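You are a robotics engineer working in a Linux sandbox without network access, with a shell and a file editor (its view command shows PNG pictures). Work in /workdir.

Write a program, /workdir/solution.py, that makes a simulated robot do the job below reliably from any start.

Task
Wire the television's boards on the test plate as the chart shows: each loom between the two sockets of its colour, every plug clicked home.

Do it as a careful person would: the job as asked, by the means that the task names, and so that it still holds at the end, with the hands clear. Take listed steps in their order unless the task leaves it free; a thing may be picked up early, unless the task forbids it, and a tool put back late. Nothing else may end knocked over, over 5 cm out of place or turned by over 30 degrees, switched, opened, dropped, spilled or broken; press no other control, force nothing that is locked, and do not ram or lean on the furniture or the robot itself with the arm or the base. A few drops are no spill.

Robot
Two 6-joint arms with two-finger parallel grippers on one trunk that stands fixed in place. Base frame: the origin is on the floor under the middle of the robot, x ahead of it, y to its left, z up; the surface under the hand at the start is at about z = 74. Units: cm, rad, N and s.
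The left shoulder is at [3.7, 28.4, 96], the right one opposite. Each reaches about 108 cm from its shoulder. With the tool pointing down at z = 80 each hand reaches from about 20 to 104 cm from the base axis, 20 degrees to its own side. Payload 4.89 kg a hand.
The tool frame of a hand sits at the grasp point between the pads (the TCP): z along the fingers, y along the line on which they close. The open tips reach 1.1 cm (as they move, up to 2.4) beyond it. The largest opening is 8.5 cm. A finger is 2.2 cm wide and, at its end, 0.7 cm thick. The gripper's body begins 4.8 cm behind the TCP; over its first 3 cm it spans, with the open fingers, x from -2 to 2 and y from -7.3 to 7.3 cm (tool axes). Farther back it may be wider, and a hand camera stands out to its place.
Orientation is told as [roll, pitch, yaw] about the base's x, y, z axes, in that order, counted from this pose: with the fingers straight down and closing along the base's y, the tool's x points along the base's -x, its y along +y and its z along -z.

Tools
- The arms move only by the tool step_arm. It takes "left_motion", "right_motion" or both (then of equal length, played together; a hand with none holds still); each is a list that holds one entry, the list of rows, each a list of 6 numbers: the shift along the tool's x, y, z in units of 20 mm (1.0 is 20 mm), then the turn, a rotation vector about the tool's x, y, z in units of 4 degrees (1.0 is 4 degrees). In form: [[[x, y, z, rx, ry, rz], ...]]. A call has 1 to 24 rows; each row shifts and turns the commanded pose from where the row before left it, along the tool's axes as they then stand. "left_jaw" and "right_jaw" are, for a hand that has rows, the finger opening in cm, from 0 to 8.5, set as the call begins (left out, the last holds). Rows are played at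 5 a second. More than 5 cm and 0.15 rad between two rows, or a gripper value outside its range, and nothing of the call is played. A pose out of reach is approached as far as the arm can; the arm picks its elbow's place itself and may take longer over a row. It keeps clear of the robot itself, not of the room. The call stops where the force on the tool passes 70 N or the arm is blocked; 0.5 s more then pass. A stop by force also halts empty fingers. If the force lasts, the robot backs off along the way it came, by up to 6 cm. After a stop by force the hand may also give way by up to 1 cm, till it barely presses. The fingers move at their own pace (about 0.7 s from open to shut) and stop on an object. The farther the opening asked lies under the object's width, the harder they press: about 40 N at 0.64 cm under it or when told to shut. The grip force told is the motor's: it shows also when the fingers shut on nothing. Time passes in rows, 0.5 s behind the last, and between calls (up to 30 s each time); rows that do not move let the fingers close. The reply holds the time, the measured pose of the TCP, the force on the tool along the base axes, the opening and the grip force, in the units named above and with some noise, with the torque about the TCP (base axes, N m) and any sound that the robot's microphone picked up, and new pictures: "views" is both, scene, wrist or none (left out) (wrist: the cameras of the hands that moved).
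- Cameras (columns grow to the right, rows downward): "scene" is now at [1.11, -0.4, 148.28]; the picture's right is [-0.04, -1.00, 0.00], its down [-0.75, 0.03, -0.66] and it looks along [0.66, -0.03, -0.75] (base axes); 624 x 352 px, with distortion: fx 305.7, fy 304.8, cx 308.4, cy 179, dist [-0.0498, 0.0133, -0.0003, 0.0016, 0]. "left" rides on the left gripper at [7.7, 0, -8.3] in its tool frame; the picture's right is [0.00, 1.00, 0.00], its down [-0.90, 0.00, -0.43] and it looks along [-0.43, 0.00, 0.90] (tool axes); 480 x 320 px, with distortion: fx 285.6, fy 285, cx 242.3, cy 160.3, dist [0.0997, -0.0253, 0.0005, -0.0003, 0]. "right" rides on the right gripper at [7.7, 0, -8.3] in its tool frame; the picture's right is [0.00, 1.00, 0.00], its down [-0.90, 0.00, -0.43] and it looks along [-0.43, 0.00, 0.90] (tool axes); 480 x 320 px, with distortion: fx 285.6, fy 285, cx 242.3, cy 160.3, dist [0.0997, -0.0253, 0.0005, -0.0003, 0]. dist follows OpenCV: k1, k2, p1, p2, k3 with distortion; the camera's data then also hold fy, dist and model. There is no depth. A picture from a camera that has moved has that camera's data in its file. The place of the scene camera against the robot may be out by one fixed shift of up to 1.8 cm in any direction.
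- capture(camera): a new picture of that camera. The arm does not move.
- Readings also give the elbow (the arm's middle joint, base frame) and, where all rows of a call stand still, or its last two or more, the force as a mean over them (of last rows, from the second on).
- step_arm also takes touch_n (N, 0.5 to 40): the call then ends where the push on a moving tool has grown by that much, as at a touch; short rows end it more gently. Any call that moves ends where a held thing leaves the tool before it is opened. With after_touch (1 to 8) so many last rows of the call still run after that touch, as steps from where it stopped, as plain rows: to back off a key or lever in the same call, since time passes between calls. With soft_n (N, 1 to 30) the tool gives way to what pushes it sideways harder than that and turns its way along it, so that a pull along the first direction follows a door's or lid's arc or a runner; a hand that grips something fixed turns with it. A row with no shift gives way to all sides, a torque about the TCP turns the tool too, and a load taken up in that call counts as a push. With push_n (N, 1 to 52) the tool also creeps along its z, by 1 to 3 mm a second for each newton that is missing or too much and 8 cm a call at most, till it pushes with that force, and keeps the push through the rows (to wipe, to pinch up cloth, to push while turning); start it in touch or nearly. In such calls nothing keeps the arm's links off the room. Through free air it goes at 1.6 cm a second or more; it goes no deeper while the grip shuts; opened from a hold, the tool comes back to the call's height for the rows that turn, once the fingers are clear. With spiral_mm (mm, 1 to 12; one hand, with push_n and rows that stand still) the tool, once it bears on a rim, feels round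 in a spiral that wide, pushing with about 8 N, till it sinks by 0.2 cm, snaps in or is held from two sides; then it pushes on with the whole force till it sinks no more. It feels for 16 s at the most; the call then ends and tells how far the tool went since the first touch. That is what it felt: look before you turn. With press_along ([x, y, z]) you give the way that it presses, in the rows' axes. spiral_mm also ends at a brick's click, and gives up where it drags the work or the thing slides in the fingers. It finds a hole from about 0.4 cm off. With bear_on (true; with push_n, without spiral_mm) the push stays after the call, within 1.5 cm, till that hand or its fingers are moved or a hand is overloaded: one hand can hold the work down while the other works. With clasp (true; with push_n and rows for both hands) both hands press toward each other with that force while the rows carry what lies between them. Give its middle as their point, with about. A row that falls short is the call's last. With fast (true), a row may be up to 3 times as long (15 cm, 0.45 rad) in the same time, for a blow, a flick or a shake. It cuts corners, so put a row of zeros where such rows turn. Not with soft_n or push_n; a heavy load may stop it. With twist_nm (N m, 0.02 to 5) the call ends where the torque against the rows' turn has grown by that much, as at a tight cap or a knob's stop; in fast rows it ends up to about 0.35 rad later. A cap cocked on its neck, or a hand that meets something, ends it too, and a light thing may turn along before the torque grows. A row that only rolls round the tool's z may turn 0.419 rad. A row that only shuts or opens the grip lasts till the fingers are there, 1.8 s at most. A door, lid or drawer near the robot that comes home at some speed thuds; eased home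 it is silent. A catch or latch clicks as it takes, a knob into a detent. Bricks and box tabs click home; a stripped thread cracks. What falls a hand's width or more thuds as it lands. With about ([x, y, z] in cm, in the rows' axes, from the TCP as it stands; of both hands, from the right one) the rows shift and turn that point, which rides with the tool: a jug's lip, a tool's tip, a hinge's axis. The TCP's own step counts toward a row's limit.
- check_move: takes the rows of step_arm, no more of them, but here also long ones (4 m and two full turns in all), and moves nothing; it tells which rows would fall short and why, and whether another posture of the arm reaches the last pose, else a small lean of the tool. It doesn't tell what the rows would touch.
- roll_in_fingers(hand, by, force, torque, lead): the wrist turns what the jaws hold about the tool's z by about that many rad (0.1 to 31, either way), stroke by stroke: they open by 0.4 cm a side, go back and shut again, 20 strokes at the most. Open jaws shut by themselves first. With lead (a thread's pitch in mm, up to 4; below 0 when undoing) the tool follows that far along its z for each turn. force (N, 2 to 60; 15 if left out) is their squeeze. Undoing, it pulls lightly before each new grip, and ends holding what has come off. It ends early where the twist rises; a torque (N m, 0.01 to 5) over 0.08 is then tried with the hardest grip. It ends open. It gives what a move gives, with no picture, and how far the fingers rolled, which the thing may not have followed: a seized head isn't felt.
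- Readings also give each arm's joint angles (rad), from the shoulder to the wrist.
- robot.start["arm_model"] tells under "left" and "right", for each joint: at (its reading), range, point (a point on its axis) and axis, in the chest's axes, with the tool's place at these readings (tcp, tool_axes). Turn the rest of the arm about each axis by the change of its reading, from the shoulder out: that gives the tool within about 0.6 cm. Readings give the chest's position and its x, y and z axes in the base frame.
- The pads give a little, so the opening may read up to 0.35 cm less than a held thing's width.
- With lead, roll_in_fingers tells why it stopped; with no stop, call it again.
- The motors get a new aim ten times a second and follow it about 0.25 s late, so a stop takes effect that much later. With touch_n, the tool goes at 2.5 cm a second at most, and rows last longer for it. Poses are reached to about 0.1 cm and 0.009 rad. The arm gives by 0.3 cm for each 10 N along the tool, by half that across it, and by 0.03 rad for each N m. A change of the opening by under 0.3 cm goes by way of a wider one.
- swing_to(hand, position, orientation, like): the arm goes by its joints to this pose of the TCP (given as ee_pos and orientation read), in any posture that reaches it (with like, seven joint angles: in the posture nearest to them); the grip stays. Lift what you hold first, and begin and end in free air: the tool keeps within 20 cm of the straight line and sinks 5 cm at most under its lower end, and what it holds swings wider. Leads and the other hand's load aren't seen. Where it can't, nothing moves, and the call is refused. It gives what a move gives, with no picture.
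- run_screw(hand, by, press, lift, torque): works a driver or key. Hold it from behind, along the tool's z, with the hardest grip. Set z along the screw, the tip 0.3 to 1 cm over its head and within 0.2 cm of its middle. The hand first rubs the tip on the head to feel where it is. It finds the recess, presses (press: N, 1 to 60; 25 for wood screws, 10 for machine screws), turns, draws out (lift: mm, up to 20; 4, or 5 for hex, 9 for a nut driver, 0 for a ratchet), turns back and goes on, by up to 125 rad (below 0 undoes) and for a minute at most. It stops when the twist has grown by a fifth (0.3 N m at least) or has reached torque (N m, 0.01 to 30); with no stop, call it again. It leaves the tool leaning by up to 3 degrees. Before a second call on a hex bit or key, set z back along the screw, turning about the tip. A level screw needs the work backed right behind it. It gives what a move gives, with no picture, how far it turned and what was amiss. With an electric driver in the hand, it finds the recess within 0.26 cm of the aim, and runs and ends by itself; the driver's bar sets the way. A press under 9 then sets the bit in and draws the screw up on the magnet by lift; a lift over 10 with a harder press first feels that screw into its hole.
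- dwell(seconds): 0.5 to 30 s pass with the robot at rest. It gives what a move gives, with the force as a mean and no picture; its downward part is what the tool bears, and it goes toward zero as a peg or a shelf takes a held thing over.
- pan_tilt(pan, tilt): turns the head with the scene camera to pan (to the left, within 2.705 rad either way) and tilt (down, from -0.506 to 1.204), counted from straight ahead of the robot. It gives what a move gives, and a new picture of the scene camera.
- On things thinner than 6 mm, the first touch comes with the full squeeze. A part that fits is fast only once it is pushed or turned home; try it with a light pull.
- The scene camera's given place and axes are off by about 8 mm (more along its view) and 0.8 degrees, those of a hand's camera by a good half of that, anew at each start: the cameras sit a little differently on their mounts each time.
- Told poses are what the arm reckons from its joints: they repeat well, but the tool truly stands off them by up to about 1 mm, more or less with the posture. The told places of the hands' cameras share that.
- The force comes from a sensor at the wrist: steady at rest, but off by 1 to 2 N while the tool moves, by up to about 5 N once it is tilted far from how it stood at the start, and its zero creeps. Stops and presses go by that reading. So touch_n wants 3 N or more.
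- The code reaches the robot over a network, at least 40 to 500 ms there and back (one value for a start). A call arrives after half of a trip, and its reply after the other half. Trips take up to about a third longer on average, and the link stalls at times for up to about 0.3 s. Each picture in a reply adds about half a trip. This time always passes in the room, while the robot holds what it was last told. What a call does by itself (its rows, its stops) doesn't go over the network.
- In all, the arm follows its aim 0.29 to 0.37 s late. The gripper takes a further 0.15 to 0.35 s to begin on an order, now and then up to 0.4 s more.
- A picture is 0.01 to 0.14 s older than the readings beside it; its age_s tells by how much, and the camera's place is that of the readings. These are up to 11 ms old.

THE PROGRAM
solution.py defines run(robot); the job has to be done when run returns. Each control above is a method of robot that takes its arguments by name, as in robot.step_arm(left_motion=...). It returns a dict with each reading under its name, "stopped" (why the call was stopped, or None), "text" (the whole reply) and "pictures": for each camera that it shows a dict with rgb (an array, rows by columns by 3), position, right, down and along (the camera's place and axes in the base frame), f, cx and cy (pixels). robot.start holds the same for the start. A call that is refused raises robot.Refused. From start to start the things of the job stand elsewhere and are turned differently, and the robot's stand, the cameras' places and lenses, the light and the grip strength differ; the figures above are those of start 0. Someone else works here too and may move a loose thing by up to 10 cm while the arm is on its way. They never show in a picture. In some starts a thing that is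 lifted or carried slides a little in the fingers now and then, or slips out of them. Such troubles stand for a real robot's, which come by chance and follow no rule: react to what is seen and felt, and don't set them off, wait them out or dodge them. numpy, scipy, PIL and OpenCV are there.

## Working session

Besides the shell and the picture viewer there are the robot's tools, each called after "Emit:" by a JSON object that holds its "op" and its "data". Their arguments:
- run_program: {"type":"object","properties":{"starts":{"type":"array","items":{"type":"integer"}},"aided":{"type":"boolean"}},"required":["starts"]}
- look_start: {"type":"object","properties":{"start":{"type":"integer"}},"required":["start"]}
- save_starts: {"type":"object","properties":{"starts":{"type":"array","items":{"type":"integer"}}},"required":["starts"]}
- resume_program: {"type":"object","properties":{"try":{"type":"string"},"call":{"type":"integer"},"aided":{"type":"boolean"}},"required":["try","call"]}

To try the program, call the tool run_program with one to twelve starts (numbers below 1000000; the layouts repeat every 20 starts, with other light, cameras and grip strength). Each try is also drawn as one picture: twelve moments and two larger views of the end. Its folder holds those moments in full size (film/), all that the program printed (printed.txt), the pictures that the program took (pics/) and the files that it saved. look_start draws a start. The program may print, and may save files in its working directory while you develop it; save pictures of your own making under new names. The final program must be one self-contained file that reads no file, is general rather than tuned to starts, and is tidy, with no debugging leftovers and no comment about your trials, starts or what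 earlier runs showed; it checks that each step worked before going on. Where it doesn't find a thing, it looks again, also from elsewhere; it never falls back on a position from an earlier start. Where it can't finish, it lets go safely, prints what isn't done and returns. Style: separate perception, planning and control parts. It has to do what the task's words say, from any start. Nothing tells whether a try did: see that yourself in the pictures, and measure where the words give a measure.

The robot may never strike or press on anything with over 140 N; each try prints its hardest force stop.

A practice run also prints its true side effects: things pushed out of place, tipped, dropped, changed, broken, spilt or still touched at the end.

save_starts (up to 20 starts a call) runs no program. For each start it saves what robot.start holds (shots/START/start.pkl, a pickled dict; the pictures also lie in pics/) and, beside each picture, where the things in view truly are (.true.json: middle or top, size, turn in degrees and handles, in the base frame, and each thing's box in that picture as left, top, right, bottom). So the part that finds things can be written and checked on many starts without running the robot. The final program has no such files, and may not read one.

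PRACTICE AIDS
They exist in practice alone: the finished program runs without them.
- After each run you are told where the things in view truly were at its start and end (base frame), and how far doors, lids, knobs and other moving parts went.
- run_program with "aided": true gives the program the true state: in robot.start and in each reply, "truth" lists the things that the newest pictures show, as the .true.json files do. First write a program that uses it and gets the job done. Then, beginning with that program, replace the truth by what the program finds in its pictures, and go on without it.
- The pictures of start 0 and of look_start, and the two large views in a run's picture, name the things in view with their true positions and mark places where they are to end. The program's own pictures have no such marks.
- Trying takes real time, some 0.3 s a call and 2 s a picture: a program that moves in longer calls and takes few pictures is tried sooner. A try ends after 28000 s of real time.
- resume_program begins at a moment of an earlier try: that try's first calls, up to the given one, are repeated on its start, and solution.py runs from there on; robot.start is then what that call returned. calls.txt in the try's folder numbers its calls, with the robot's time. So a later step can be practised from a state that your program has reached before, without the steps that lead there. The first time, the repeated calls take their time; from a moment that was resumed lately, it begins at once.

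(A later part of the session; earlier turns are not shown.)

```bash
cd /workdir && cat src/b_plate.py
```

```text
# =============================================================================================
# PERCEPTION
# =============================================================================================

class View:
    """A picture with its camera; `mount` corrects the camera's told place, in its own axes."""

    def __init__(self, picture, mount=None):
        self.rgb = np.asarray(picture["rgb"], np.float32)
        axes = np.column_stack([picture["right"], picture["down"], picture["along"]])
        self.told = Pose(np.asarray(picture["position"], float), Rotation.from_matrix(axes).as_matrix())
        self.pose = self.told if mount is None else self.told.nudged(mount)
        self.focal = np.array([picture["f"], picture.get("fy", picture["f"])], float)
        self.centre = np.array([picture["cx"], picture["cy"]], float)
        self.dist = np.asarray(picture.get("dist", np.zeros(5)), float)
        self.size = np.array(self.rgb.shape[1::-1])
        self.cues = {}

    def project(self, points, pose=None):
        """Pixels of base-frame points; those behind or far beside the lens land off the picture."""
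        q = (pose or self.pose).local(points)
        depth = np.maximum(q[..., 2], 1e-3)
        x, y = q[..., 0] / depth, q[..., 1] / depth
        r2 = np.minimum(x * x + y * y, 1.6)
        k1, k2, p1, p2, k3 = self.dist
        gain = 1 + r2 * (k1 + r2 * (k2 + r2 * k3))
        x, y = np.clip(x, -3, 3), np.clip(y, -3, 3)
        u = x * gain + 2 * p1 * x * y + p2 * (r2 + 2 * x * x)
        v = y * gain + p1 * (r2 + 2 * y * y) + 2 * p2 * x * y
        return np.stack([u, v], -1) * self.focal + self.centre

    def rays(self, pixels):
        """Base-frame directions of the rays through pixels, scaled to a depth of one."""
        lens = np.array([[self.focal[0], 0, self.centre[0]], [0, self.focal[1], self.centre[1]], [0, 0, 1]])
        flat = cv2.undistortPoints(np.asarray(pixels, float).reshape(-1, 1, 2), lens, self.dist)[:, 0]
        return np.column_stack([flat, np.ones(len(flat))]) @ self.pose.R.T

    def shows(self, pixels, margin=0):
        return np.all((pixels >= margin) & (pixels <= self.size - 1 - margin), axis=-1)

    def scale_at(self, point):
        """Pixels per cm at a point."""
        return self.focal[0] / max(self.pose.local(point)[2], 1.0)


def sample(image, pixels):
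    """Bilinear readings of an image at an array of pixels; zero off the picture."""
    shape = pixels.shape[:-1]
    flat = pixels.reshape(-1, 2).astype(np.float32)
    count = len(flat)
    flat = np.concatenate([flat, np.zeros((-count % 1024, 2), np.float32)]).reshape(-1, 1024, 2)
    out = cv2.remap(image, flat, None, cv2.INTER_LINEAR, borderMode=cv2.BORDER_CONSTANT)
    return out.reshape((-1,) + image.shape[2:])[:count].reshape(shape + image.shape[2:])


def level_grid(frame, xs, ys, z=0.0):
    gx, gy = np.meshgrid(xs, ys, indexing="ij")
    return frame.apply(np.stack([gx, gy, np.full_like(gx, z)], -1))


def step_up(x):
    return 0.5 + 0.5 * np.tanh(x)


def colourness(rgb, colour):
    """How strongly pixels lean towards a loom's colour; about zero for white, grey and black."""
    r, g, b = rgb[..., 0], rgb[..., 1], rgb[..., 2]
    return {"red": r - g, "orange": r - b, "yellow": (r + g) / 2 - b,
            "green": g - (r + b) / 2, "blue": b - r}[colour]


def plate_pose(x, y, yaw, z=TABLE_Z):
    return Pose(np.array([x, y, z]), turn(yaw * Z))


def beside_plate(plate, points, margin=0):
    return np.any(abs(plate.local(points)[..., :2]) > np.add(PLATE_HALF, margin), axis=-1)


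def find_plate(view):
    """Rough pose of the plate, from the pattern of its green and brown boards; or None."""
    cell = 0.4
    xs, ys = np.arange(25, 125, cell), np.arange(-70, 70, cell)
    top = sample(view.rgb, view.project(level_grid(plate_pose(0, 0, 0), xs, ys, BOARD_Z)))
    r, g, b = np.moveaxis(top / (top.sum(-1, keepdims=True) + 40), -1, 0)
    seen = np.dstack([np.clip(g - np.maximum(r, b), 0, 0.08), np.clip(r - g - 0.03, 0, 0.08)])
    reach = np.arange(-26, 26.01, cell)
    best = (0.55, None)
    for yaw in np.radians(np.arange(-24, 25, 2)):
        at = level_grid(plate_pose(0, 0, -yaw), reach[22:-22], reach)
        pattern = np.zeros(at.shape[:2] + (2,), np.float32)
        for layer, boards in enumerate((GREEN_BOARDS, BROWN_BOARDS)):
            for x0, x1, y0, y1 in boards:
                pattern[(at[..., 0] > x0) & (at[..., 0] < x1) & (at[..., 1] > y0) & (at[..., 1] < y1), layer] = 1
        match = cv2.matchTemplate(seen.astype(np.float32), pattern, cv2.TM_CCOEFF_NORMED)
        i, j = np.unravel_index(np.argmax(match), match.shape)
        if match[i, j] > best[0]:
            best = (match[i, j], plate_pose(xs[i] - reach[22], ys[j] - reach[0], yaw))
    return best[1]


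def find_chart(view, plate):
    """The middle of the chart's foot as a pose in the plate's frame, or None."""
    cell = 0.3
    xs, ys = np.arange(9, 36, cell), np.arange(-52, 52, cell)
    pale = sample(cv2.GaussianBlur(view.rgb, (0, 0), 0.6).min(-1), view.project(level_grid(plate, xs, ys)))
    seen = step_up((pale / (np.percentile(pale, 92) + 1) - 0.75) / 0.08).astype(np.float32)
    deep, wide = np.arange(-6, 9, cell), np.arange(-27, 27, cell)
    best = (0.35, None)
    for yaw in np.radians(np.arange(-14, 15, 1)):
        x, y, _ = np.moveaxis(level_grid(plate_pose(0, 0, -yaw), deep, wide), -1, 0)
        sheet = (x > 0) & (x < 3) & (abs(y) < CHART_HALF_WIDTH)
        round_it = (x > -1.2) & (x < 3) & (abs(y) < CHART_HALF_WIDTH + 4) & ~sheet
        pattern = (sheet / sheet.sum() - round_it / round_it.sum()).astype(np.float32)
        match = cv2.matchTemplate(np.pad(seen, ((20, 0), (0, 0))), pattern, cv2.TM_CCORR)
        i, j = np.unravel_index(np.argmax(match), match.shape)
        if match[i, j] > best[0]:
            best = (match[i, j], plate_pose(xs[0] + (i - 20) * cell - deep[0], ys[j] - wide[0], yaw, 0.0))
    return best[1]


def behind_chart(view, foot, points):
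    """Which points the chart, whose drawn looms look much like real ones, hides from a view."""
    sheet = foot.nudged([0, 0, 0, 0, CHART_LEAN, 0])
    eye, points = sheet.local(view.pose.p), sheet.local(points)
    share = eye[0] / np.minimum(eye[0] - points[:, 0], -1e-6)
    _, aside, up = (eye + share[:, None] * (points - eye)).T
    return (0 < share) & (share < 1) & (abs(aside) < CHART_HALF_WIDTH) & (up < CHART_LENGTH)


def mouth_match(view, plate, colour, mouth, reach, cell):
    """Likeness to a socket's top (a coloured frame round a grey mouth) for shifts up to `reach`."""
    half_x, half_y = 0.40, PLUG_WIDTH[colour] / 2 - 0.07
    nx, ny, n = round((half_x + 0.2) / cell), round((half_y + 0.19) / cell), round(reach / cell)
    gx, gy = np.meshgrid(np.arange(-nx, nx + 1) * cell, np.arange(-ny, ny + 1) * cell, indexing="ij")
    soft = 0.9 / view.scale_at(plate.apply(mouth))
    pattern = -(1 + np.tanh((half_x - abs(gx)) / soft)) * (1 + np.tanh((half_y - abs(gy)) / soft))
    points = level_grid(plate, mouth[0] + np.arange(-nx - n, nx + n + 1) * cell,
                        mouth[1] + np.arange(-ny - n, ny + n + 1) * cell, mouth[2])
    seen = sample(colourness(view.rgb, colour), view.project(points))
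    seen = np.maximum(seen, 0).astype(np.float32)
    pattern = (pattern - pattern.mean()).astype(np.float32)
    depth = cv2.matchTemplate(seen, pattern, cv2.TM_CCORR) / np.sum(pattern ** 2) * 4
    return cv2.matchTemplate(seen, pattern, cv2.TM_CCOEFF_NORMED) * np.clip(depth / 20, 0, 1)


def all_sockets():
    return [(colour, k, np.array(mouth)) for colour, pair in SOCKETS.items() for k, mouth in enumerate(pair)]


def align_plate(view, plate, reach=4.0):
    """The plate shifted and turned to where its sockets show in a view from above."""
    cell = 0.1
    maps = [(mouth, cv2.dilate(np.maximum(mouth_match(view, plate, colour, mouth, reach + 1.5, cell), 0) ** 3,
                               np.ones((5, 5))))
            for colour, _, mouth in all_sockets()]
    n, rim = round(reach / cell), round(1.5 / cell)
    best = (-1, None)
    for yaw in np.radians(np.arange(-4, 4.1, 0.5)):
        total = 0
        for mouth, match in maps:
            i, j = rim + np.round((turn(yaw * Z) @ mouth - mouth)[:2] / cell).astype(int)
            total = total + match[i:i + 2 * n + 1, j:j + 2 * n + 1]
        total = cv2.blur(total, (3, 3))
        i, j = np.unravel_index(np.argmax(total), total.shape)
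        if total[i, j] > best[0]:
            best = (total[i, j], plate.nudged([(i - n) * cell, (j - n) * cell, 0, 0, 0, yaw]))
    return best[1]


def spot_mouths(view, plate, reach, wanted=None):
    """{(colour, index): pixel} of the empty socket mouths seen within `reach` of their places."""
    cell, found = 0.03, {}
    for colour, k, mouth in all_sockets():
        centre = plate.apply(mouth)
        scale = view.scale_at(centre)
        if (wanted is not None and (colour, k) not in wanted) or unit(view.pose.p - centre)[2] < 0.4:
            continue
        if not view.shows(view.project(centre), scale * (PLUG_WIDTH[colour] / 2 + 0.4)):
            continue
        match = mouth_match(view, plate, colour, mouth, reach, cell)
        i, j = np.unravel_index(np.argmax(match), match.shape)
        if match[i, j] < 0.75 or min(i, j) == 0 or max(i, j) == len(match) - 1:
            continue
        peak = [k0 + 0.5 * (a - c) / min(a - 2 * b + c, -1e-9)
                for k0, (a, b, c) in ((i, match[i - 1:i + 2, j]), (j, match[i, j - 1:j + 2]))]
        shift = (np.array(peak) - len(match) // 2) * cell
        found[colour, k] = view.project(plate.apply(mouth + np.append(shift, 0)))
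    return found


class Survey:
    """The plate's pose and the hand cameras' true mounts, fitted to all sightings of sockets."""

    def __init__(self, plate):
        self.plate = plate
        self.mount = {hand: np.zeros(6) for hand in HANDS}
        self.sightings = []

    def add(self, hand, view, mouths):
        if len(mouths) >= 2:
            places = np.array([SOCKETS[colour][k] for colour, k in mouths])
            self.sightings.append((hand, view, places, np.array(list(mouths.values()))))

    def count(self, hand):
        return sum(1 for sighting in self.sightings if sighting[0] == hand)

    def solve(self):
        """Refit; each view may stand a little off its told pose, as the arm does."""
        def misfit(x):
            plate = plate_pose(*x[:4])
            mounts = dict(zip(HANDS, x[4:16].reshape(2, 6)))
            out = [[(x[3] - TABLE_Z) / 0.15], x[4:16] / np.tile([0.5] * 3 + [0.01] * 3, 2) * 0.5]
            for (hand, view, places, pixels), slack in zip(self.sightings, x[16:].reshape(-1, 3)):
                camera = view.told.nudged(mounts[hand]).shifted(slack)
                out += [(view.project(plate.apply(places), camera) - pixels).ravel() / 0.4, slack / 0.05]
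            return np.concatenate(out)

        first = np.concatenate([self.plate.p[:2], [rotvec_of(self.plate.R)[2], self.plate.p[2]],
                                *self.mount.values(), np.zeros(3 * len(self.sightings))])
        x = least_squares(misfit, first, loss="soft_l1", x_scale="jac").x
        self.plate = plate_pose(*x[:4])
        self.mount = dict(zip(HANDS, x[4:16].reshape(2, 6)))
        self.residual = misfit(x)
```

```bash
cd /workdir && cat src/c_plug.py
```

```text
# Hue (degrees), its tolerance and the least saturation of each loom's plastic.
LOOM_TINT = {"orange": (21.5, 7, 0.52), "green": (141, 30, 0.33), "blue": (220, 10, 0.47),
             "yellow": (52, 12, 0.46), "red": (2, 10, 0.48)}


def plastic_likeness(rgb, colour):
    """How like a loom's plastic each pixel is.  Bright ones may be paler, or have a channel cut off."""
    own_hue, tolerance, least = LOOM_TINT[colour]
    _, saturation, value = np.moveaxis(cv2.cvtColor(rgb, cv2.COLOR_RGB2HSV), -1, 0)
    cut_off = rgb * step_up((rgb - 0.96) / 0.015)
    hues = np.array([cv2.cvtColor(rgb + lost * cut_off, cv2.COLOR_RGB2HSV)[..., 0] for lost in (0, 0.2, 0.4)])
    off_hue = abs((hues - own_hue + 180) % 360 - 180).min(0)
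    least = least - 0.35 * np.maximum(value - 0.72, 0)
    return step_up(3 - 3 * off_hue / tolerance) * step_up((saturation - least) / 0.08) * step_up(value * 20 - 3)


def cues(view, colour):
    """Two images: how like body, tongue and boot each pixel is, and the picture smoothed."""
    if colour not in view.cues:
        smooth = cv2.GaussianBlur(view.rgb, (0, 0), 0.6) / 255
        _, saturation, value = np.moveaxis(cv2.cvtColor(smooth, cv2.COLOR_RGB2HSV), -1, 0)
        body = plastic_likeness(smooth, colour)
        tongue = step_up((0.27 - saturation) / 0.1) * np.clip(value / 0.7, 0, 1)
        boot = step_up((0.38 - value) / 0.1) * (1 - body * 0.7)
        view.cues[colour] = (np.dstack([body, tongue, boot]).astype(np.float32), np.sqrt(smooth))
    return view.cues[colour]


def clear_of_cloth(views, plate, colour, points):
    """The points that are not by the cloth: a patch of a loom's colour that is far too big for a plug."""
    grid = level_grid(plate, np.arange(-45, 45, 0.5), np.arange(-80, 80, 0.5), 1.0)
    for view in views if colour == CLOTH_COLOUR else ():
        seen = cv2.blur(sample(cues(view, colour)[0][..., 0], view.project(grid)), (3, 3))
        patches = (seen > 0.4) & beside_plate(plate, grid, 3)
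        cloth = grid[cv2.erode(patches.astype(np.uint8), np.ones((9, 9))) > 0]
        if len(cloth):
            points = points[cKDTree(cloth[:, :2]).query(points[:, :2])[0] > 8]
    return points


def box_outline(low, high, counts, beyond=-9.0):
    """Points on a box's edges: place, way of the edge, the two faces' normals, length stood for."""
    rows = []
    for k, count in enumerate(counts):
        i, j = (k + 1) % 3, (k + 2) % 3
        for si, sj, n in itertools.product((-1, 1), (-1, 1), range(count)):
            point = (low + high) / 2
            point[i] += si * (high[i] - low[i]) / 2
            point[j] += sj * (high[j] - low[j]) / 2
            point[k] = low[k] + (n + 0.5) / count * (high[k] - low[k])
            if point[2] > beyond + 0.01:
                rows.append((point, np.eye(3)[k], si * np.eye(3)[i], sj * np.eye(3)[j], (high - low)[k] / count))
    return [np.array(column, np.float32) for column in zip(*rows)]


def box_skin(low, high, counts):
    """Points on a box's four long faces: place, normal, area stood for."""
    rows = []
    for k, sign in itertools.product((0, 1), (-1, 1)):
        i = 1 - k
        for m, n in itertools.product(range(counts[i]), range(counts[2])):
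            point = (low + high) / 2
            point[k] += sign * (high[k] - low[k]) / 2
            point[i] = low[i] + (m + 0.5) / counts[i] * (high[i] - low[i])
            point[2] = low[2] + (n + 0.5) / counts[2] * (high[2] - low[2])
            rows.append((point, sign * np.eye(3)[k], (high - low)[[i, 2]].prod() / counts[i] / counts[2]))
    return [np.array(column, np.float32) for column in zip(*rows)]


def edge_kinds(to_eye, first, second):
    """For edges between faces with these normals: whether each is on the outline, and how well it shows as a crease."""
    facing = [(to_eye * normal).sum(-1) / np.linalg.norm(to_eye, axis=-1) for normal in (first, second)]
    return (facing[0] > 0) ^ (facing[1] > 0), np.clip(4 * np.minimum(*facing) - 0.6, 0, 1)


def distinct_fits(fits):
    """The best of (pose, score) pairs at each place, the best first."""
    kept = []
    for pose, score in sorted(fits, key=lambda fit: -fit[1]):
        if all(np.linalg.norm(pose.p - other.p) > 1.3 for other, _ in kept):
            kept.append((pose, score))
    return kept


class PlugModel:
    """Scores many poses of one colour's plug at once against pictures."""

    def __init__(self, colour):
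        self.colour, self.half = colour, PLUG_WIDTH[colour] / 2
        body = (np.array([-PLUG_HALF_THICK, -self.half, PLUG_BACK]), np.array([PLUG_HALF_THICK, self.half, PLUG_FRONT]))
        tongue = (np.array([-0.3, 0.17 - self.half, PLUG_FRONT]), np.array([0.3, self.half - 0.17, PLUG_TIP]))
        self.body_outline, self.body_skin = box_outline(*body, (2, 4, 4)), box_skin(*body, (2, 4, 4))
        self.tongue_outline, self.tongue_skin = box_outline(*tongue, (1, 3, 1), PLUG_FRONT), box_skin(*tongue, (1, 3, 2))
        self.fine_outlines = (box_outline(*body, (3, 8, 8)), box_outline(*tongue, (1, 5, 2), PLUG_FRONT))
        self.lead = np.outer([-1.55, -2.0, -2.5, -3.0, -3.6], Z).astype(np.float32)
        self.axis = np.array([[0, 0, -0.9], [0, 0, 0.2], [0, 0.7 * self.half, -0.35], [0, -0.7 * self.half, -0.35],
                              [0, 0, 1.1], [0, 0, -1.6], [0, 0, -2.3]], np.float32)

    def unhidden(self, points, eye, end):
        """Whether points beyond the body's end face at z = `end` show past the body."""
        way = eye - points
        share = (end - points[..., 2]) / np.where(abs(way[..., 2]) < 1e-4, 1e-4, way[..., 2])
        cross = points[..., :2] + share[..., None] * way[..., :2]
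        return (share < 0) | (abs(cross[..., 0]) > PLUG_HALF_THICK) | (abs(cross[..., 1]) > self.half)

    def glance(self, views, p, R):
        """A quick, rough score."""
        total = 0
        for view in views:
            seen = sample(cues(view, self.colour)[0], view.project(p[:, None] + self.axis @ R.transpose(0, 2, 1)))
            total = total + (0.5 * seen[:, :4, 0].mean(1) + 0.25 * (seen[:, 4, 1] - seen[:, 4, 0])
                             + 0.1 * seen[:, 5, 2] + 0.15 * seen[:, 6, 0])
        return total / len(views)

    def score(self, views, p, R, slack=0.0):
        """From 0 to about 0.8; edges may be off by `slack`."""
        return np.mean([self.score_in(view, p, R, slack) for view in views], axis=0)

    def score_in(self, view, p, R, slack):
        likeness, smooth = cues(view, self.colour)
        eye = np.einsum("nji,nj->ni", R, view.pose.p - p)[:, None].astype(np.float32)
        sight = eye / np.linalg.norm(eye, axis=-1, keepdims=True)
        reach = max(slack, 1.3 / view.scale_at(p.mean(0)))

        def pixels(points):
            return view.project(p[:, None] + points @ R.transpose(0, 2, 1))

        def contrast(a, b):
            change = np.linalg.norm(sample(smooth, a) - sample(smooth, b), axis=-1)
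            return change / (change + 0.1)

        def mean(values, weights, doubt=1e-3):
            return ((values * weights).sum(1) + 0.3 * doubt) / (weights.sum(1) + doubt)

        def outline(points, way, first, second, length):
            """Pixels on both sides of a box's edges, and their weights as its outline and as its creases."""
            out = np.cross(way, eye - points)
            out *= (np.sign((out * (first + second)).sum(-1)) / (np.linalg.norm(out, axis=-1) + 1e-6))[..., None]
            weights = length * np.linalg.norm(np.cross(way, sight), axis=-1)
            rim, crease = edge_kinds(eye - points, first, second)
            return pixels(points - reach * out), pixels(points + reach * out), weights * rim, weights * crease

        def skin(points, normal, area):
            return sample(likeness, pixels(points)), area * np.maximum((normal * sight).sum(-1), 0)

        inner, outer, weights, crease_weights = outline(*self.body_outline)
        inside, outside, step = sample(likeness, inner)[..., 0], sample(likeness, outer)[..., 0], contrast(inner, outer)
        edge = mean((0.3 + 0.7 * inside) * step * (1 - 0.35 * outside), weights)
        crease = mean(step * inside * outside, crease_weights, 0.7) - 0.3
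        seen, weights = skin(*self.body_skin)
        body = mean(seen[..., 0], weights)
        inner, outer, weights, _ = outline(*self.tongue_outline)
        weights *= self.unhidden(self.tongue_outline[0], eye, PLUG_FRONT)
        tongue_edge = mean(contrast(inner, outer) * (1 - sample(likeness, inner)[..., 0]), weights, 0.3)
        seen, weights = skin(*self.tongue_skin)
        tongue = mean(0.7 * seen[..., 1] + 0.3 - seen[..., 0] * 0.6,
                      weights * self.unhidden(self.tongue_skin[0], eye, PLUG_FRONT), 0.1)
        across = np.cross(Z, sight)
        across *= (0.25 + reach * 1.5) / (np.linalg.norm(across, axis=-1, keepdims=True) + 1e-6)
        middle = pixels(self.lead)
        seen = sample(likeness, middle)
        ridge = np.minimum(*(contrast(middle, pixels(self.lead + s * across)) for s in (-1, 1)))
        shown = self.unhidden(self.lead, eye, PLUG_BACK) * np.array([1, 1, 1, 0.7, 0.4])
        boot = mean(seen[:, :1, 2], shown[:, :1], 0.1)
        lead = mean((seen[..., 0] * (0.3 + ridge))[:, 1:], shown[:, 1:], 0.3)
        return 0.42 * edge + 0.12 * crease + 0.18 * body + 0.14 * tongue + 0.08 * tongue_edge + 0.05 * boot + 0.13 * lead

    def refine(self, views, pose, spread, rounds=9, count=120):
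        """The best pose near a given one, and its score; `spread` is the doubt of each twist part."""
        spread = np.asarray(spread, float)
        dice = np.random.default_rng(0)
        twists, centre, cover = np.zeros((1, 6)), np.zeros(6), np.diag(spread ** 2)
        for k in range(rounds):
            twists = np.vstack([twists, dice.multivariate_normal(centre, cover, count * (3 if k == 0 else 1))])
            slack = min(0.25, math.sqrt(np.trace(cover[:3, :3]) / 3))
            scores = self.score(views, pose.apply(twists[:, :3]), pose.R @ turn(twists[:, 3:]), slack)
            scores -= 0.002 * np.sum((twists / np.maximum(spread, 1e-6)) ** 2, axis=1)
            twists = twists[np.argsort(-scores)[:count // 8]]
            cover = 0.35 * cover + 0.8 * np.cov(twists.T)
            centre = twists[:count // 16].mean(0)
        best = pose.nudged(centre)
        return self.polish(views, best, spread), float(self.score(views, best.p[None], best.R[None])[0])

    def outline_from(self, eye):
        """Points on the outline as seen from `eye`, their outward ways and which cue lies inside."""
        rows = []
        for cue, (points, way, first, second, _) in enumerate(self.fine_outlines):
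            rim, crease = edge_kinds(eye - points, first, second)
            shown = rim & self.unhidden(points, eye, PLUG_FRONT) if cue else rim | (crease > 0.7)
            out = np.cross(way, eye - points)
            out *= (np.sign((out * (first + second)).sum(-1)) / np.linalg.norm(out, axis=-1))[:, None]
            rows.append((points[shown], out[shown], np.full(shown.sum(), cue)))
        lead = np.outer(np.linspace(-1.9, -3.1, 4), Z)
        lead = lead[self.unhidden(lead, eye, PLUG_BACK)]
        for sign in (-1, 1):
            out = np.tile(sign * unit(np.cross(Z, eye)), (len(lead), 1))
            rows.append((lead + LEAD_RADIUS * out, out, np.zeros(len(lead), int)))
        return [np.concatenate(column) for column in zip(*rows)]

    def edges_seen(self, view, pose):
        """Outline points, with the pixel at which each edge really shows and the edge's normal there."""
        likeness, smooth = cues(view, self.colour)
        points, out, cue = self.outline_from(pose.local(view.pose.p))
        at = view.project(pose.apply(points))
        normal = view.project(pose.apply(points + 0.05 * out)) - at
        normal /= np.linalg.norm(normal, axis=-1, keepdims=True) + 1e-9
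        steps = np.arange(-5, 5.01, 0.5)
        line = at[:, None] + steps[:, None] * normal[:, None]
        tones, within = sample(smooth, line) ** 2, sample(likeness, line)[np.arange(len(cue)), :-8, cue]
        change, steps = np.linalg.norm(tones[:, 6:-2] - tones[:, 2:-6], axis=-1), steps[4:-4]
        merit = change * (0.1 + within) * np.exp(-(steps / 3) ** 2)
        weights = change ** 3 * (abs(steps - steps[np.argmax(merit, axis=1)][:, None]) < 1.6) + 1e-12
        offset = (weights * steps).sum(1) / weights.sum(1)
        good = (merit.max(1) > 0.03) & view.shows(at, 5)
        return points[good], (at + offset[:, None] * normal)[good], normal[good]

    def polish(self, views, pose, spread):
        """A good fit drawn onto the edges that the pictures show."""
        spread = np.asarray(spread, float)
        amounts = np.zeros(6)
        for _ in range(3):
            edges = [self.edges_seen(view, pose.nudged(amounts * spread)) for view in views]

            def misfit(x):
                at = pose.nudged(x * spread)
                return np.concatenate([x] + [((view.project(at.apply(points)) - pixels) * normals).sum(1) / 0.5
                                             for view, (points, pixels, normals) in zip(views, edges)])

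            amounts = least_squares(misfit, amounts, loss="cauchy", max_nfev=8).x
        return pose.nudged(amounts * spread)

    def search(self, views, p, R, spread, most):
        """Up to `most` distinct fits, the best first, grown from the most promising of many poses."""
        keep = np.argsort(-self.glance(views, p, R))[:2000]
        p, R = p[keep], R[keep]
        scores = self.score(views, p, R, 0.25)
        fits = []
        while len(fits) < most and len(p) and scores.max() > 0.3:
            k = np.argmax(scores)
            fits.append(self.refine(views, Pose(p[k], R[k]), spread))
            scores[(np.linalg.norm(p - p[k], axis=1) < 1.0) & (R[:, :, 2] @ R[k, :, 2] > 0.7)] = 0
        return distinct_fits(fits)

    def clearest(self, views, plug):
        """The views but for the one that shows the plug worst."""
        return sorted(views, key=lambda view: -self.score([view], plug.p[None], plug.R[None], 0.15)[0])[:-1]

    def solid(self, views, points):
        """The points that lie within a patch of the plug's colour in every view."""
        for view in views:
            if len(points):
                width = max(1, round(0.6 * view.scale_at(points.mean(0))))
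                patch = cv2.blur(cues(view, self.colour)[0][..., 0], (width, width))
                points = points[sample(patch, view.project(points)) > 0.6]
        return points


def plug_axes(tongue, face):
    return np.column_stack([face, np.cross(tongue, face), tongue])


# The doubt of a plug's pose, along and about its own axes, where a fit begins.
LYING_SPREAD = (0, 0.2, 0.2, 0.12, 0, 0)
FREE_SPREAD = (0.25, 0.25, 0.25, 0.2, 0.2, 0.25)
NEAR_SPREAD = (0.12, 0.12, 0.12, 0.1, 0.1, 0.15)
HELD_SPREAD = (0.005, 0.08, 0.3, 0.08, 0.002, 0.01)
HELD_BY_FACES_SPREAD = (0.08, 0.005, 0.3, 0.002, 0.08, 0.01)
SURE_FIT, FAIR_FIT = 0.55, 0.49
LEAD_STEP = 0.6


@dataclass(frozen=True)
class Loom:
    """A loom that is not plugged in: its plugs, points along its lead, how well it was seen, and in which view."""
    plugs: tuple
    lead: np.ndarray
    merit: float
    view: View = None


def find_lying(model, views, points):
    """Fits of plugs that lie flat with their middles near any of the given points."""
    points = model.solid(views, points)
    if not len(points):
        return []
    axes = turn(np.outer(np.radians(np.arange(0, 360, 15)), Z)) @ plug_axes(X, Z)
    return model.search(views, np.repeat(points, len(axes), 0), np.tile(axes, (len(points), 1, 1)), LYING_SPREAD, 6)


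def settled(model, views, fit, table):
    """A fit that all but lies on the table, made to lie flat on it."""
    plug, score = fit
    if abs(plug.R[2, 2]) < 0.45 and plug.p[2] < table + 1.0:
        flat = Pose(np.append(plug.p[:2], table + PLUG_HALF_THICK), plug_axes(unit(plug.R[:, 2] * [1, 1, 0]), Z))
        flat, flat_score = model.refine(views, flat, LYING_SPREAD)
        if flat_score > score - 0.04:
            return flat, max(score, flat_score)
    return fit


def find_anyhow(model, views, points, table, is_free):
    """Fits of plugs that stand, lean or lie, the best first; one of three or more views may miss a plug.

    `points` are the places to try; `is_free` tells which places can hold a plug's middle.
    """
    dice, fits = np.random.default_rng(0), []
    for pair in itertools.combinations(views, 2):
        places = model.solid(pair, points)
        places = places[is_free(places)] if len(places) else places
        if not len(places):
            continue
        axes = Rotation.from_quat(dice.normal(size=(min(150000, 600 * len(places)), 4))).as_matrix()
        axes = axes[axes[:, 2, 2] < 0.25]
        for plug, score in model.search(pair, places[dice.integers(len(places), size=len(axes))], axes, FREE_SPREAD, 8):
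            clear = pair
            if score > 0.45:
                clear = model.clearest(views, plug) if len(views) > 2 else pair
                spun = (plug.nudged([0, 0, 0, 0, 0, k * math.pi / 4]) for k in range(4))
                plug, score = max((model.refine(clear, pose, NEAR_SPREAD) for pose in spun), key=lambda fit: fit[1])
            plug, score = settled(model, clear, (plug, score), table)
            lowest = plug.apply(model.body_outline[0])[:, 2].min()
            if score > 0.45 and plug.R[2, 2] < 0.45 and lowest > table - 0.3 and is_free(plug.p[None])[0]:
                fits.append((plug, score))
    return distinct_fits(fits)


def height_in_socket(model, view, seat):
    """How far above `seat` the plug in a socket stands, and how well it shows there."""
    heights = np.arange(-0.2, 1.1, 0.05)
    scores = model.score([view], seat.p + np.outer(heights, Z), np.tile(seat.R, (len(heights), 1, 1)), 0.1)
    return float(heights[np.argmax(scores)]), float(scores.max())


def trace_lead(views, colour, plug, length):
    """Points, LEAD_STEP apart, along the lead that leaves a plug.  Seen in one view only, it is taken to lie flat."""
    tints = []
    for view in views:
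        likeness = cv2.dilate(cues(view, colour)[0][..., 0], np.ones((3, 3)))
        tints.append(colourness(cv2.GaussianBlur(view.rgb, (0, 0), 0.8), colour) * (0.5 + 0.5 * likeness))
    start, flat = plug.apply([0, 0, PLUG_BACK]), len(views) == 1
    if flat:
        start, bends = start + (LEAD_RADIUS - PLUG_HALF_THICK) * Z, np.outer(np.linspace(-0.42, 0.42, 13), X)
    else:
        bends = np.array(list(itertools.product(np.linspace(-0.3, 0.3, 7), np.linspace(-0.3, 0.3, 7), [0])))
    paths, frames, merits = start[None, None], plug.R[None], np.zeros(1)
    for _ in range(round(length / LEAD_STEP)):
        ahead = frames[:, None] @ turn(bends)
        ends = paths[:, -1:] - LEAD_STEP * ahead[..., 2]
        seen = np.mean([sample(tint, view.project(ends)) for view, tint in zip(views, tints)], axis=0)
        gains = merits[:, None] + seen - 60 * np.sum(bends ** 2, axis=1)
        path, bend = np.unravel_index(np.argsort(-gains, axis=None)[:300], gains.shape)
        paths = np.concatenate([paths[path], ends[path, bend][:, None]], axis=1)
        frames, merits = ahead[path, bend], gains[path, bend]
    return paths[0]


def find_loom(model, view, points):
    """The loom that lies flat with its plugs near the given points, or None."""
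    fits = [(plug, score, trace_lead([view], model.colour, plug, LEAD_LENGTH / 2))
            for plug, score in find_lying(model, [view], points)[:4] if score > 0.45]
    looms = []
    for (first, score_1, half_1), (second, score_2, half_2) in itertools.combinations(fits, 2):
        apart = np.linalg.norm(half_1[-3:, None] - half_2[-3:], axis=-1).min()
        merit = (score_1 + score_2) / 2 - 0.015 * min(apart, 6)
        if merit > FAIR_FIT and np.linalg.norm(first.p - second.p) < LEAD_LENGTH + 4:
            looms.append(Loom((first, second), np.vstack([half_1[:-1], half_2[-2::-1]]), merit, view))
    return max(looms, key=lambda loom: loom.merit, default=None)


def crossings(line, other):
    """Pairs of steps at which two lines of points on the table cross, in their order along the first."""
    def astride(a, b):
        side = np.cross(np.diff(a, axis=0)[:, None], b - a[:-1, None])[..., 2]
        return side[:, :-1] * side[:, 1:] < 0

    return np.argwhere(astride(line, other) & astride(other, line).T)


def overlaps(view, leads):
    """For two colours' leads: the steps of the first at which they cross, and whether it lies on top there."""
    def unbroken(colour, step):
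        piece = leads[colour][max(step - 1, 0):step + 3]
        points = np.vstack([np.linspace(a, b, 6) for a, b in zip(piece, piece[1:])])
        return sample(cv2.dilate(cues(view, colour)[0][..., 0], np.ones((3, 3))), view.project(points)).min()

    first, second = leads
    return [(k, unbroken(first, k) > unbroken(second, n)) for k, n in crossings(*leads.values())]
```

```bash
cd /workdir && cat dev.py && cat tmp/ed.py && cat tmp/mk.py && cat tmp/c30.py && cat tmp/c41.py && cat tmp/lg.sh tmp/odd.sh tmp/gs.sh
```

```text
# ---------------------------------------------------------------- development wrapper
import pickle, time as _time, traceback
np.set_printoptions(formatter={'float':lambda x:('%.2f'%x).replace('-0.00','0').replace('0.00','0')},linewidth=200)
LOG=open('log.txt','w')
def log(*a): print(*a,file=LOG,flush=True)
class Spy:
    def __init__(s,robot):
        s.robot=robot; s.start=robot.start; s.Refused=robot.Refused; s.truth=robot.start.get('truth'); s.n=0; s.tag=''; s.job=None
    def __getattr__(s,name):
        f=getattr(s.robot,name)
        def g(**kw):
            r=f(**kw); s.n+=1
            if r.get('truth'): s.truth=r['truth']
            if name=='step_arm':
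                ex=[l for l in r['text'].split('\n') if not l.startswith(('left_','right_','chest','head pan','time','left joints','right joints'))]
                ex=[e for e in ex if not e.startswith(('the left tool went','the right tool went','heard: snap','stops so far')) and 'it sank and bears' not in e]
                if ex: log('      [%d]'%s.n,[e[:220] for e in ex])
            if name=='check_move' and 'short' in r['text']: log('      [%d] check:'%s.n,r['text'][:160].replace('\n',' '))
            for c,p in (r.get('pictures') or {}).items():
                q=dict(p); q['tag']=s.tag; q['cam']=c; q['truth']=r.get('truth'); j=s.job; b=j and j.bench
                if b: q.update(plate=(b.plate.p,b.plate.R),mount=dict(b.survey.mount),chart=b.chart and (b.chart.p,b.chart.R),home=set(b.home),sway=dict(b.sway),loose={k:(v.p,v.R) for k,v in b.loose.items()},tool=c in j.arms and (j.arms[c].pose.p,j.arms[c].pose.R))
                pickle.dump(q,open('p%03d_%s.pkl'%(s.n,s.tag),'wb'))
            return r
        return g
    def things(s,pre):
        t=s.truth or []
        t=t['things'] if isinstance(t,dict) else t
        return [x for x in t if x['name'].startswith(pre)]
SPY=None
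def show(v):
    if isinstance(v,Pose):
        P=SPY.job.bench.plate if SPY.job.bench else Pose(np.zeros(3),np.eye(3))
        return 'P(%s a%s n%s)'%(P.local(v.p),P.R.T@v.R[:,2],P.R.T@v.R[:,0])
    if isinstance(v,Grasp): return 'G(slant%.0f at%s play%.2f c%.2f)'%(np.degrees(np.arcsin(np.clip(v.hold.R[2,2],-1,1))),v.hold.apply([0,0,finger_reach(v.width)]),v.play,v.cost)
    if isinstance(v,Arm): return v.hand
    if isinstance(v,(list,tuple)): return '['+' '.join(show(x) for x in v[:4])+']'
    if isinstance(v,float): return '%.2f'%v
    if isinstance(v,(str,int,bool,type(None))): return str(v)
    if isinstance(v,np.ndarray) and v.size<7: return str(v)
    return '.'
class T(tuple):
    def __new__(c,*a): return tuple.__new__(c,a)
    def __repr__(s): return '%s y%.0f t%.0f'%s
def tell(c):
    P=SPY.job.bench.plate
    return [T(P.local(x['centre']),x['yaw'],x['tilt']) for x in SPY.things(c+' plug')]
def wrap(cls,name,tag=True,ret=True,args=True):
    f=getattr(cls,name)
    def g(self,*a,**k):
        old=SPY.tag; c=[x for x in a if isinstance(x,str)]
        if tag: SPY.tag=(c[0][0]+'_' if c else '')+name
        if args: log('[%d] %s'%(SPY.n,name),*([show(x) for x in a] if name!='shift_plug' else [len(a[3])]))
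        try: r=f(self,*a,**k)
        except Trouble as t: log('   TROUBLE in',name,t); raise
        finally: SPY.tag=old
        if ret and r is not None: log('   %s ->'%name,show(r))
        if name in('look_closely','search') and SPY.truth: log('   truth',tell(c[0]))
        if name in('shift_plug',) and SPY.truth: SPY.capture(camera='scene'); log('   truth',tell(c[0]))
        if name=='inspect': log('   missing',[(c,k) for c in SOCKETS for k in self.bench.empty(c)])
        if name=='plug_in' and SPY.truth: log('   truth',tell(c[0]))
        if name=='close_on': log('   opening %.2f off'%a[0].opening,a[0].pose.p-(a[1]@a[2].hold).p)
        if name=='find_bench': log('   plate',(b:=self.bench).plate.p,np.degrees(rotvec_of(b.plate.R)[2]).round(2),'chart',b.chart and b.chart.p,'rms %.2f'%np.sqrt(np.mean(b.survey.residual**2)),[len(x[2]) for x in b.survey.sightings])
        return r
    setattr(cls,name,g)
for _n in 'find_bench look_closely search close_on plug_in shift_plug lay_ready untangle set_down_anew first_plug second_plug let_go inspect'.split():
    if hasattr(Job,_n): wrap(Job,_n)
wrap(Job,'look_over',args=False)
_wo=Room.way_out
def _way_out(self,tool,o):
    r=_wo(self,tool,o)
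    if len(r)>1: log('   way_out',len(r),r[-2].p-tool.p,'tool z',tool.R[:,2])
    return r
Room.way_out=_way_out
_pf=Job.plan_first
def _plan_first(self,arm,c,plug,twin,stand):
    r=_pf(self,arm,c,plug,twin,stand); log('   plan_first',show(plug),'twin',plug.local(twin.p),stand,r and 'swing %.0f top %.0f'%(np.degrees(np.arccos(np.clip(plug.R[:,2]@(r[1][1]@r[0].hold.inverse()).R[:,0],-1,1))),r[2][0].p[2]-76)); return r
Job.plan_first=_plan_first
_go=Arm.go
def _go2(self,waypoints,**k):
    if SPY.tag.endswith('first_plug') and k=={'step':1.0} and len(waypoints)==2:
        c=[c for c in SOCKETS if c[0]==SPY.tag[0]][0]; old=SPY.tag; SPY.tag=c[0]+'_hang'
        if SPY.truth: self.picture()
        SPY.tag=old; t=tell(c)
        if len(t)==2: t.sort(key=lambda x:-x[0][2]); log('   hang',t[1][0]-t[0][0],t)
    return _go(self,waypoints,**k)
Arm.go=_go2
_his=height_in_socket
def height_in_socket(m,v,seat):
    r=_his(m,v,seat); log('   height',m.colour,SPY.job.bench.plate.local(seat.p)[:2],'%.2f %.2f'%r) if r[0]>0.3 else 0; return r

_pd=Arm.press_down
def _press(self,*a):
    p=self.pose.p; r=_pd(self,*a); log('   press',a,r,'went',self.pose.p-p,'force',self.force,'opening %.2f'%self.opening); return r
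Arm.press_down=_press
_rf=PlugModel.refine
def _refine(self,views,pose,spread,*a,**k):
    r=_rf(self,views,pose,spread,*a,**k)
    if traceback.extract_stack()[-2].name not in('search','find_anyhow','settled','<genexpr>'):
        d=pose.inverse()@r[0]; log('   refine %.2f by'%r[1],d.p,np.degrees(rotvec_of(d.R)).round(0),show(r[0]),'truth',[t for t in tell(self.colour) if np.linalg.norm(t[0]-SPY.job.bench.plate.local(r[0].p))<2][:1])
    return r
PlugModel.refine=_refine
_init=Job.__init__
def _jinit(self,robot): _init(self,robot); SPY.job=self
Job.__init__=_jinit
_run=run
def run(robot):
    global SPY
    SPY=Spy(robot); t=_time.time()
    try: _run(SPY)
    finally: log('real time %.0f s'%(_time.time()-t))
def sub(path,old,new):
    s=open(path).read(); assert s.count(old)==1,(path,old,s.count(old)); open(path,'w').write(s.replace(old,new))
def span(path,a,b,new):
    s=open(path).read(); i=s.index(a); j=s.index(b,i); open(path,'w').write(s[:i]+new+s[j:])
H,B,C,P,A,J=['/workdir/src/'+f for f in 'a_head.py b_plate.py c_plug.py e_plan.py f_arm.py g_job.py'.split()]
import pickle,sys,numpy as np
def header(f):
    q=pickle.load(open(f,'rb'))
    state=dict(plate=[x.tolist() for x in q['plate']],chart=[x.tolist() for x in q['chart']],mount={k:v.tolist() for k,v in q['mount'].items()},home=q['home'],sway=q['sway'],loose={k:[x.tolist() for x in v] for k,v in q['loose'].items()})
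    return '''
STATE=%r
def restore(robot):
    job=Job(robot); job.bench=b=Bench(Pose(*map(np.array,STATE['plate'])),Pose(*map(np.array,STATE['chart']))); b.survey.mount={k:np.array(v) for k,v in STATE['mount'].items()}
    b.home=set(STATE['home']); b.sway=dict(STATE['sway']); b.loose={k:Pose(*map(np.array,v)) for k,v in STATE['loose'].items()}
    for arm in job.arms.values(): arm.jaw=0 if robot.start[arm.hand+'_gripper_force']>5 else round(min(arm.opening,8.5),2)
    return job,b
'''%state
open('tmp/x1.py','w').write(header(sys.argv[1])+sys.stdin.read())
import pickle,time,numpy as np
src=''.join(open('src/'+f).read() for f in ['a_head.py','b_plate.py','c_plug.py','e_plan.py','f_arm.py','g_job.py'])
exec(src)
np.set_printoptions(precision=2,suppress=True)
def load(f):
    q=pickle.load(open(f,'rb')); b=Bench(Pose(*q['plate']),Pose(*q['chart'])); b.survey.mount=q['mount']; b.home=set(q['home']); b.sway=q['sway']; b.loose={k:Pose(*v) for k,v in q['loose'].items()}
    return q,b
def P(b,p,a,n):
    a=unit(a); n=unit(np.array(n)-a*(a@n)); return b.plate@Pose(np.array(p),plug_axes(a,n))
exec(open('tmp/c30.py').read())
q,b=load('runs/059_start40/p100_g_second_plug.pkl')
room=b.room('green'); seat=b.seat('green',1)
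def slant(g): return 'slant%.0f at%s play%.2f c%.2f'%(np.degrees(np.arcsin(np.clip(g.hold.R[2,2],-1,1))),g.hold.apply([0,0,finger_reach(g.width)]),g.play,g.cost) if g else None
for p,a,n in [([5.54,-22.06,1.46],[0.07,-0.44,-0.9],[-1,0,0]),([4.34,-22.04,1.51],[0.16,-0.5,-0.85],[-0.89,0.29,-0.35]),([4.96,-22.02,1.46],[0.01,-.55,-.83],[-1,0.08,-0.06]),([5.09,-21.88,1.25],[.35,-.4,-.84],[-1,0,0]),([5.5,-20.7,1.5],[0.05,-0.35,-.94],[-1,0,0]),([5.5,-23,1.4],[0.05,-0.5,-.86],[-1,0,0])]:
    plug=P(b,p,a,n); print(p,a)
    for deg in (0,8,14,20):
        s=math.copysign(1,plug.R[2,1])
        v=min((plug.nudged([0,0,0,k*math.radians(deg),0,0]) for k in (1,-1)),key=lambda x:x.R[2,2])
        g=best_grasp(room,v,seat,body_grasps('green'))
        g0=[x for x in body_grasps('green') if x.play>0.6 and abs(np.degrees(np.arcsin(x.hold.R[2,2]))-62)<1][0]
        t=v@g0.hold; sh=hand_shape(g0.jaw); pts=t.apply(sh[:,:3]); bg=room.box_gap(pts)-sh[:,3]; k=np.argmin(bg)
        print('   ',deg,slant(g),'| std: box %.2f at'%bg[k],b.plate.local(pts[k]),'height %.2f'%(np.min(pts[:,2]-sh[:,3])-room.table))
#!/bin/sh
# lg.sh run [from] [to]: condensed log
grep -v -E 'force on the tool changed|^   refine|check:|TROUBLE in (shift_plug|lay_ready|first_plug|second_plug|set_down_anew)' $1/log.txt | sed -e 's/truth \[\]//' -e 's/(np.float64(\([0-9.]*\)),)/\1/' -e 's/ play/ p/' | cut -c1-${W:-150} | sed -n "${2:-1},${3:-999}p"
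#!/bin/sh
# unusual lines of the logs
for d in "$@"; do echo "== $d"; grep -n -E 'TROUBLE|heard|search |lay_ready|shift_plug ->|press .* False|height|check:|stopped|Traceback|real time' $d/log.txt | grep -v 'force on the tool changed' | sed -e 's/P([^)]*)//g' | cut -c1-${W:-130}; done
#!/bin/sh
# gs.sh runs...: all grasps of plugs with their outcome
for d in "$@"; do grep -A3 -E '^\[[0-9]+\] close_on' $d/log.txt | grep -v -E 'force on the tool|stops so' | grep -A1 -E '^\[[0-9]+\] close_on' | grep -v '^--' | paste - - | sed -E 's/ +/ /g; s/\] close_on (left|right) P\(/]/; s/n\[[^]]*\]\) G\(/ /; s/\)\t/ /; s/TROUBLE in close_on the fingers//' | sed "s|^|${d#runs/0} |"; done
```

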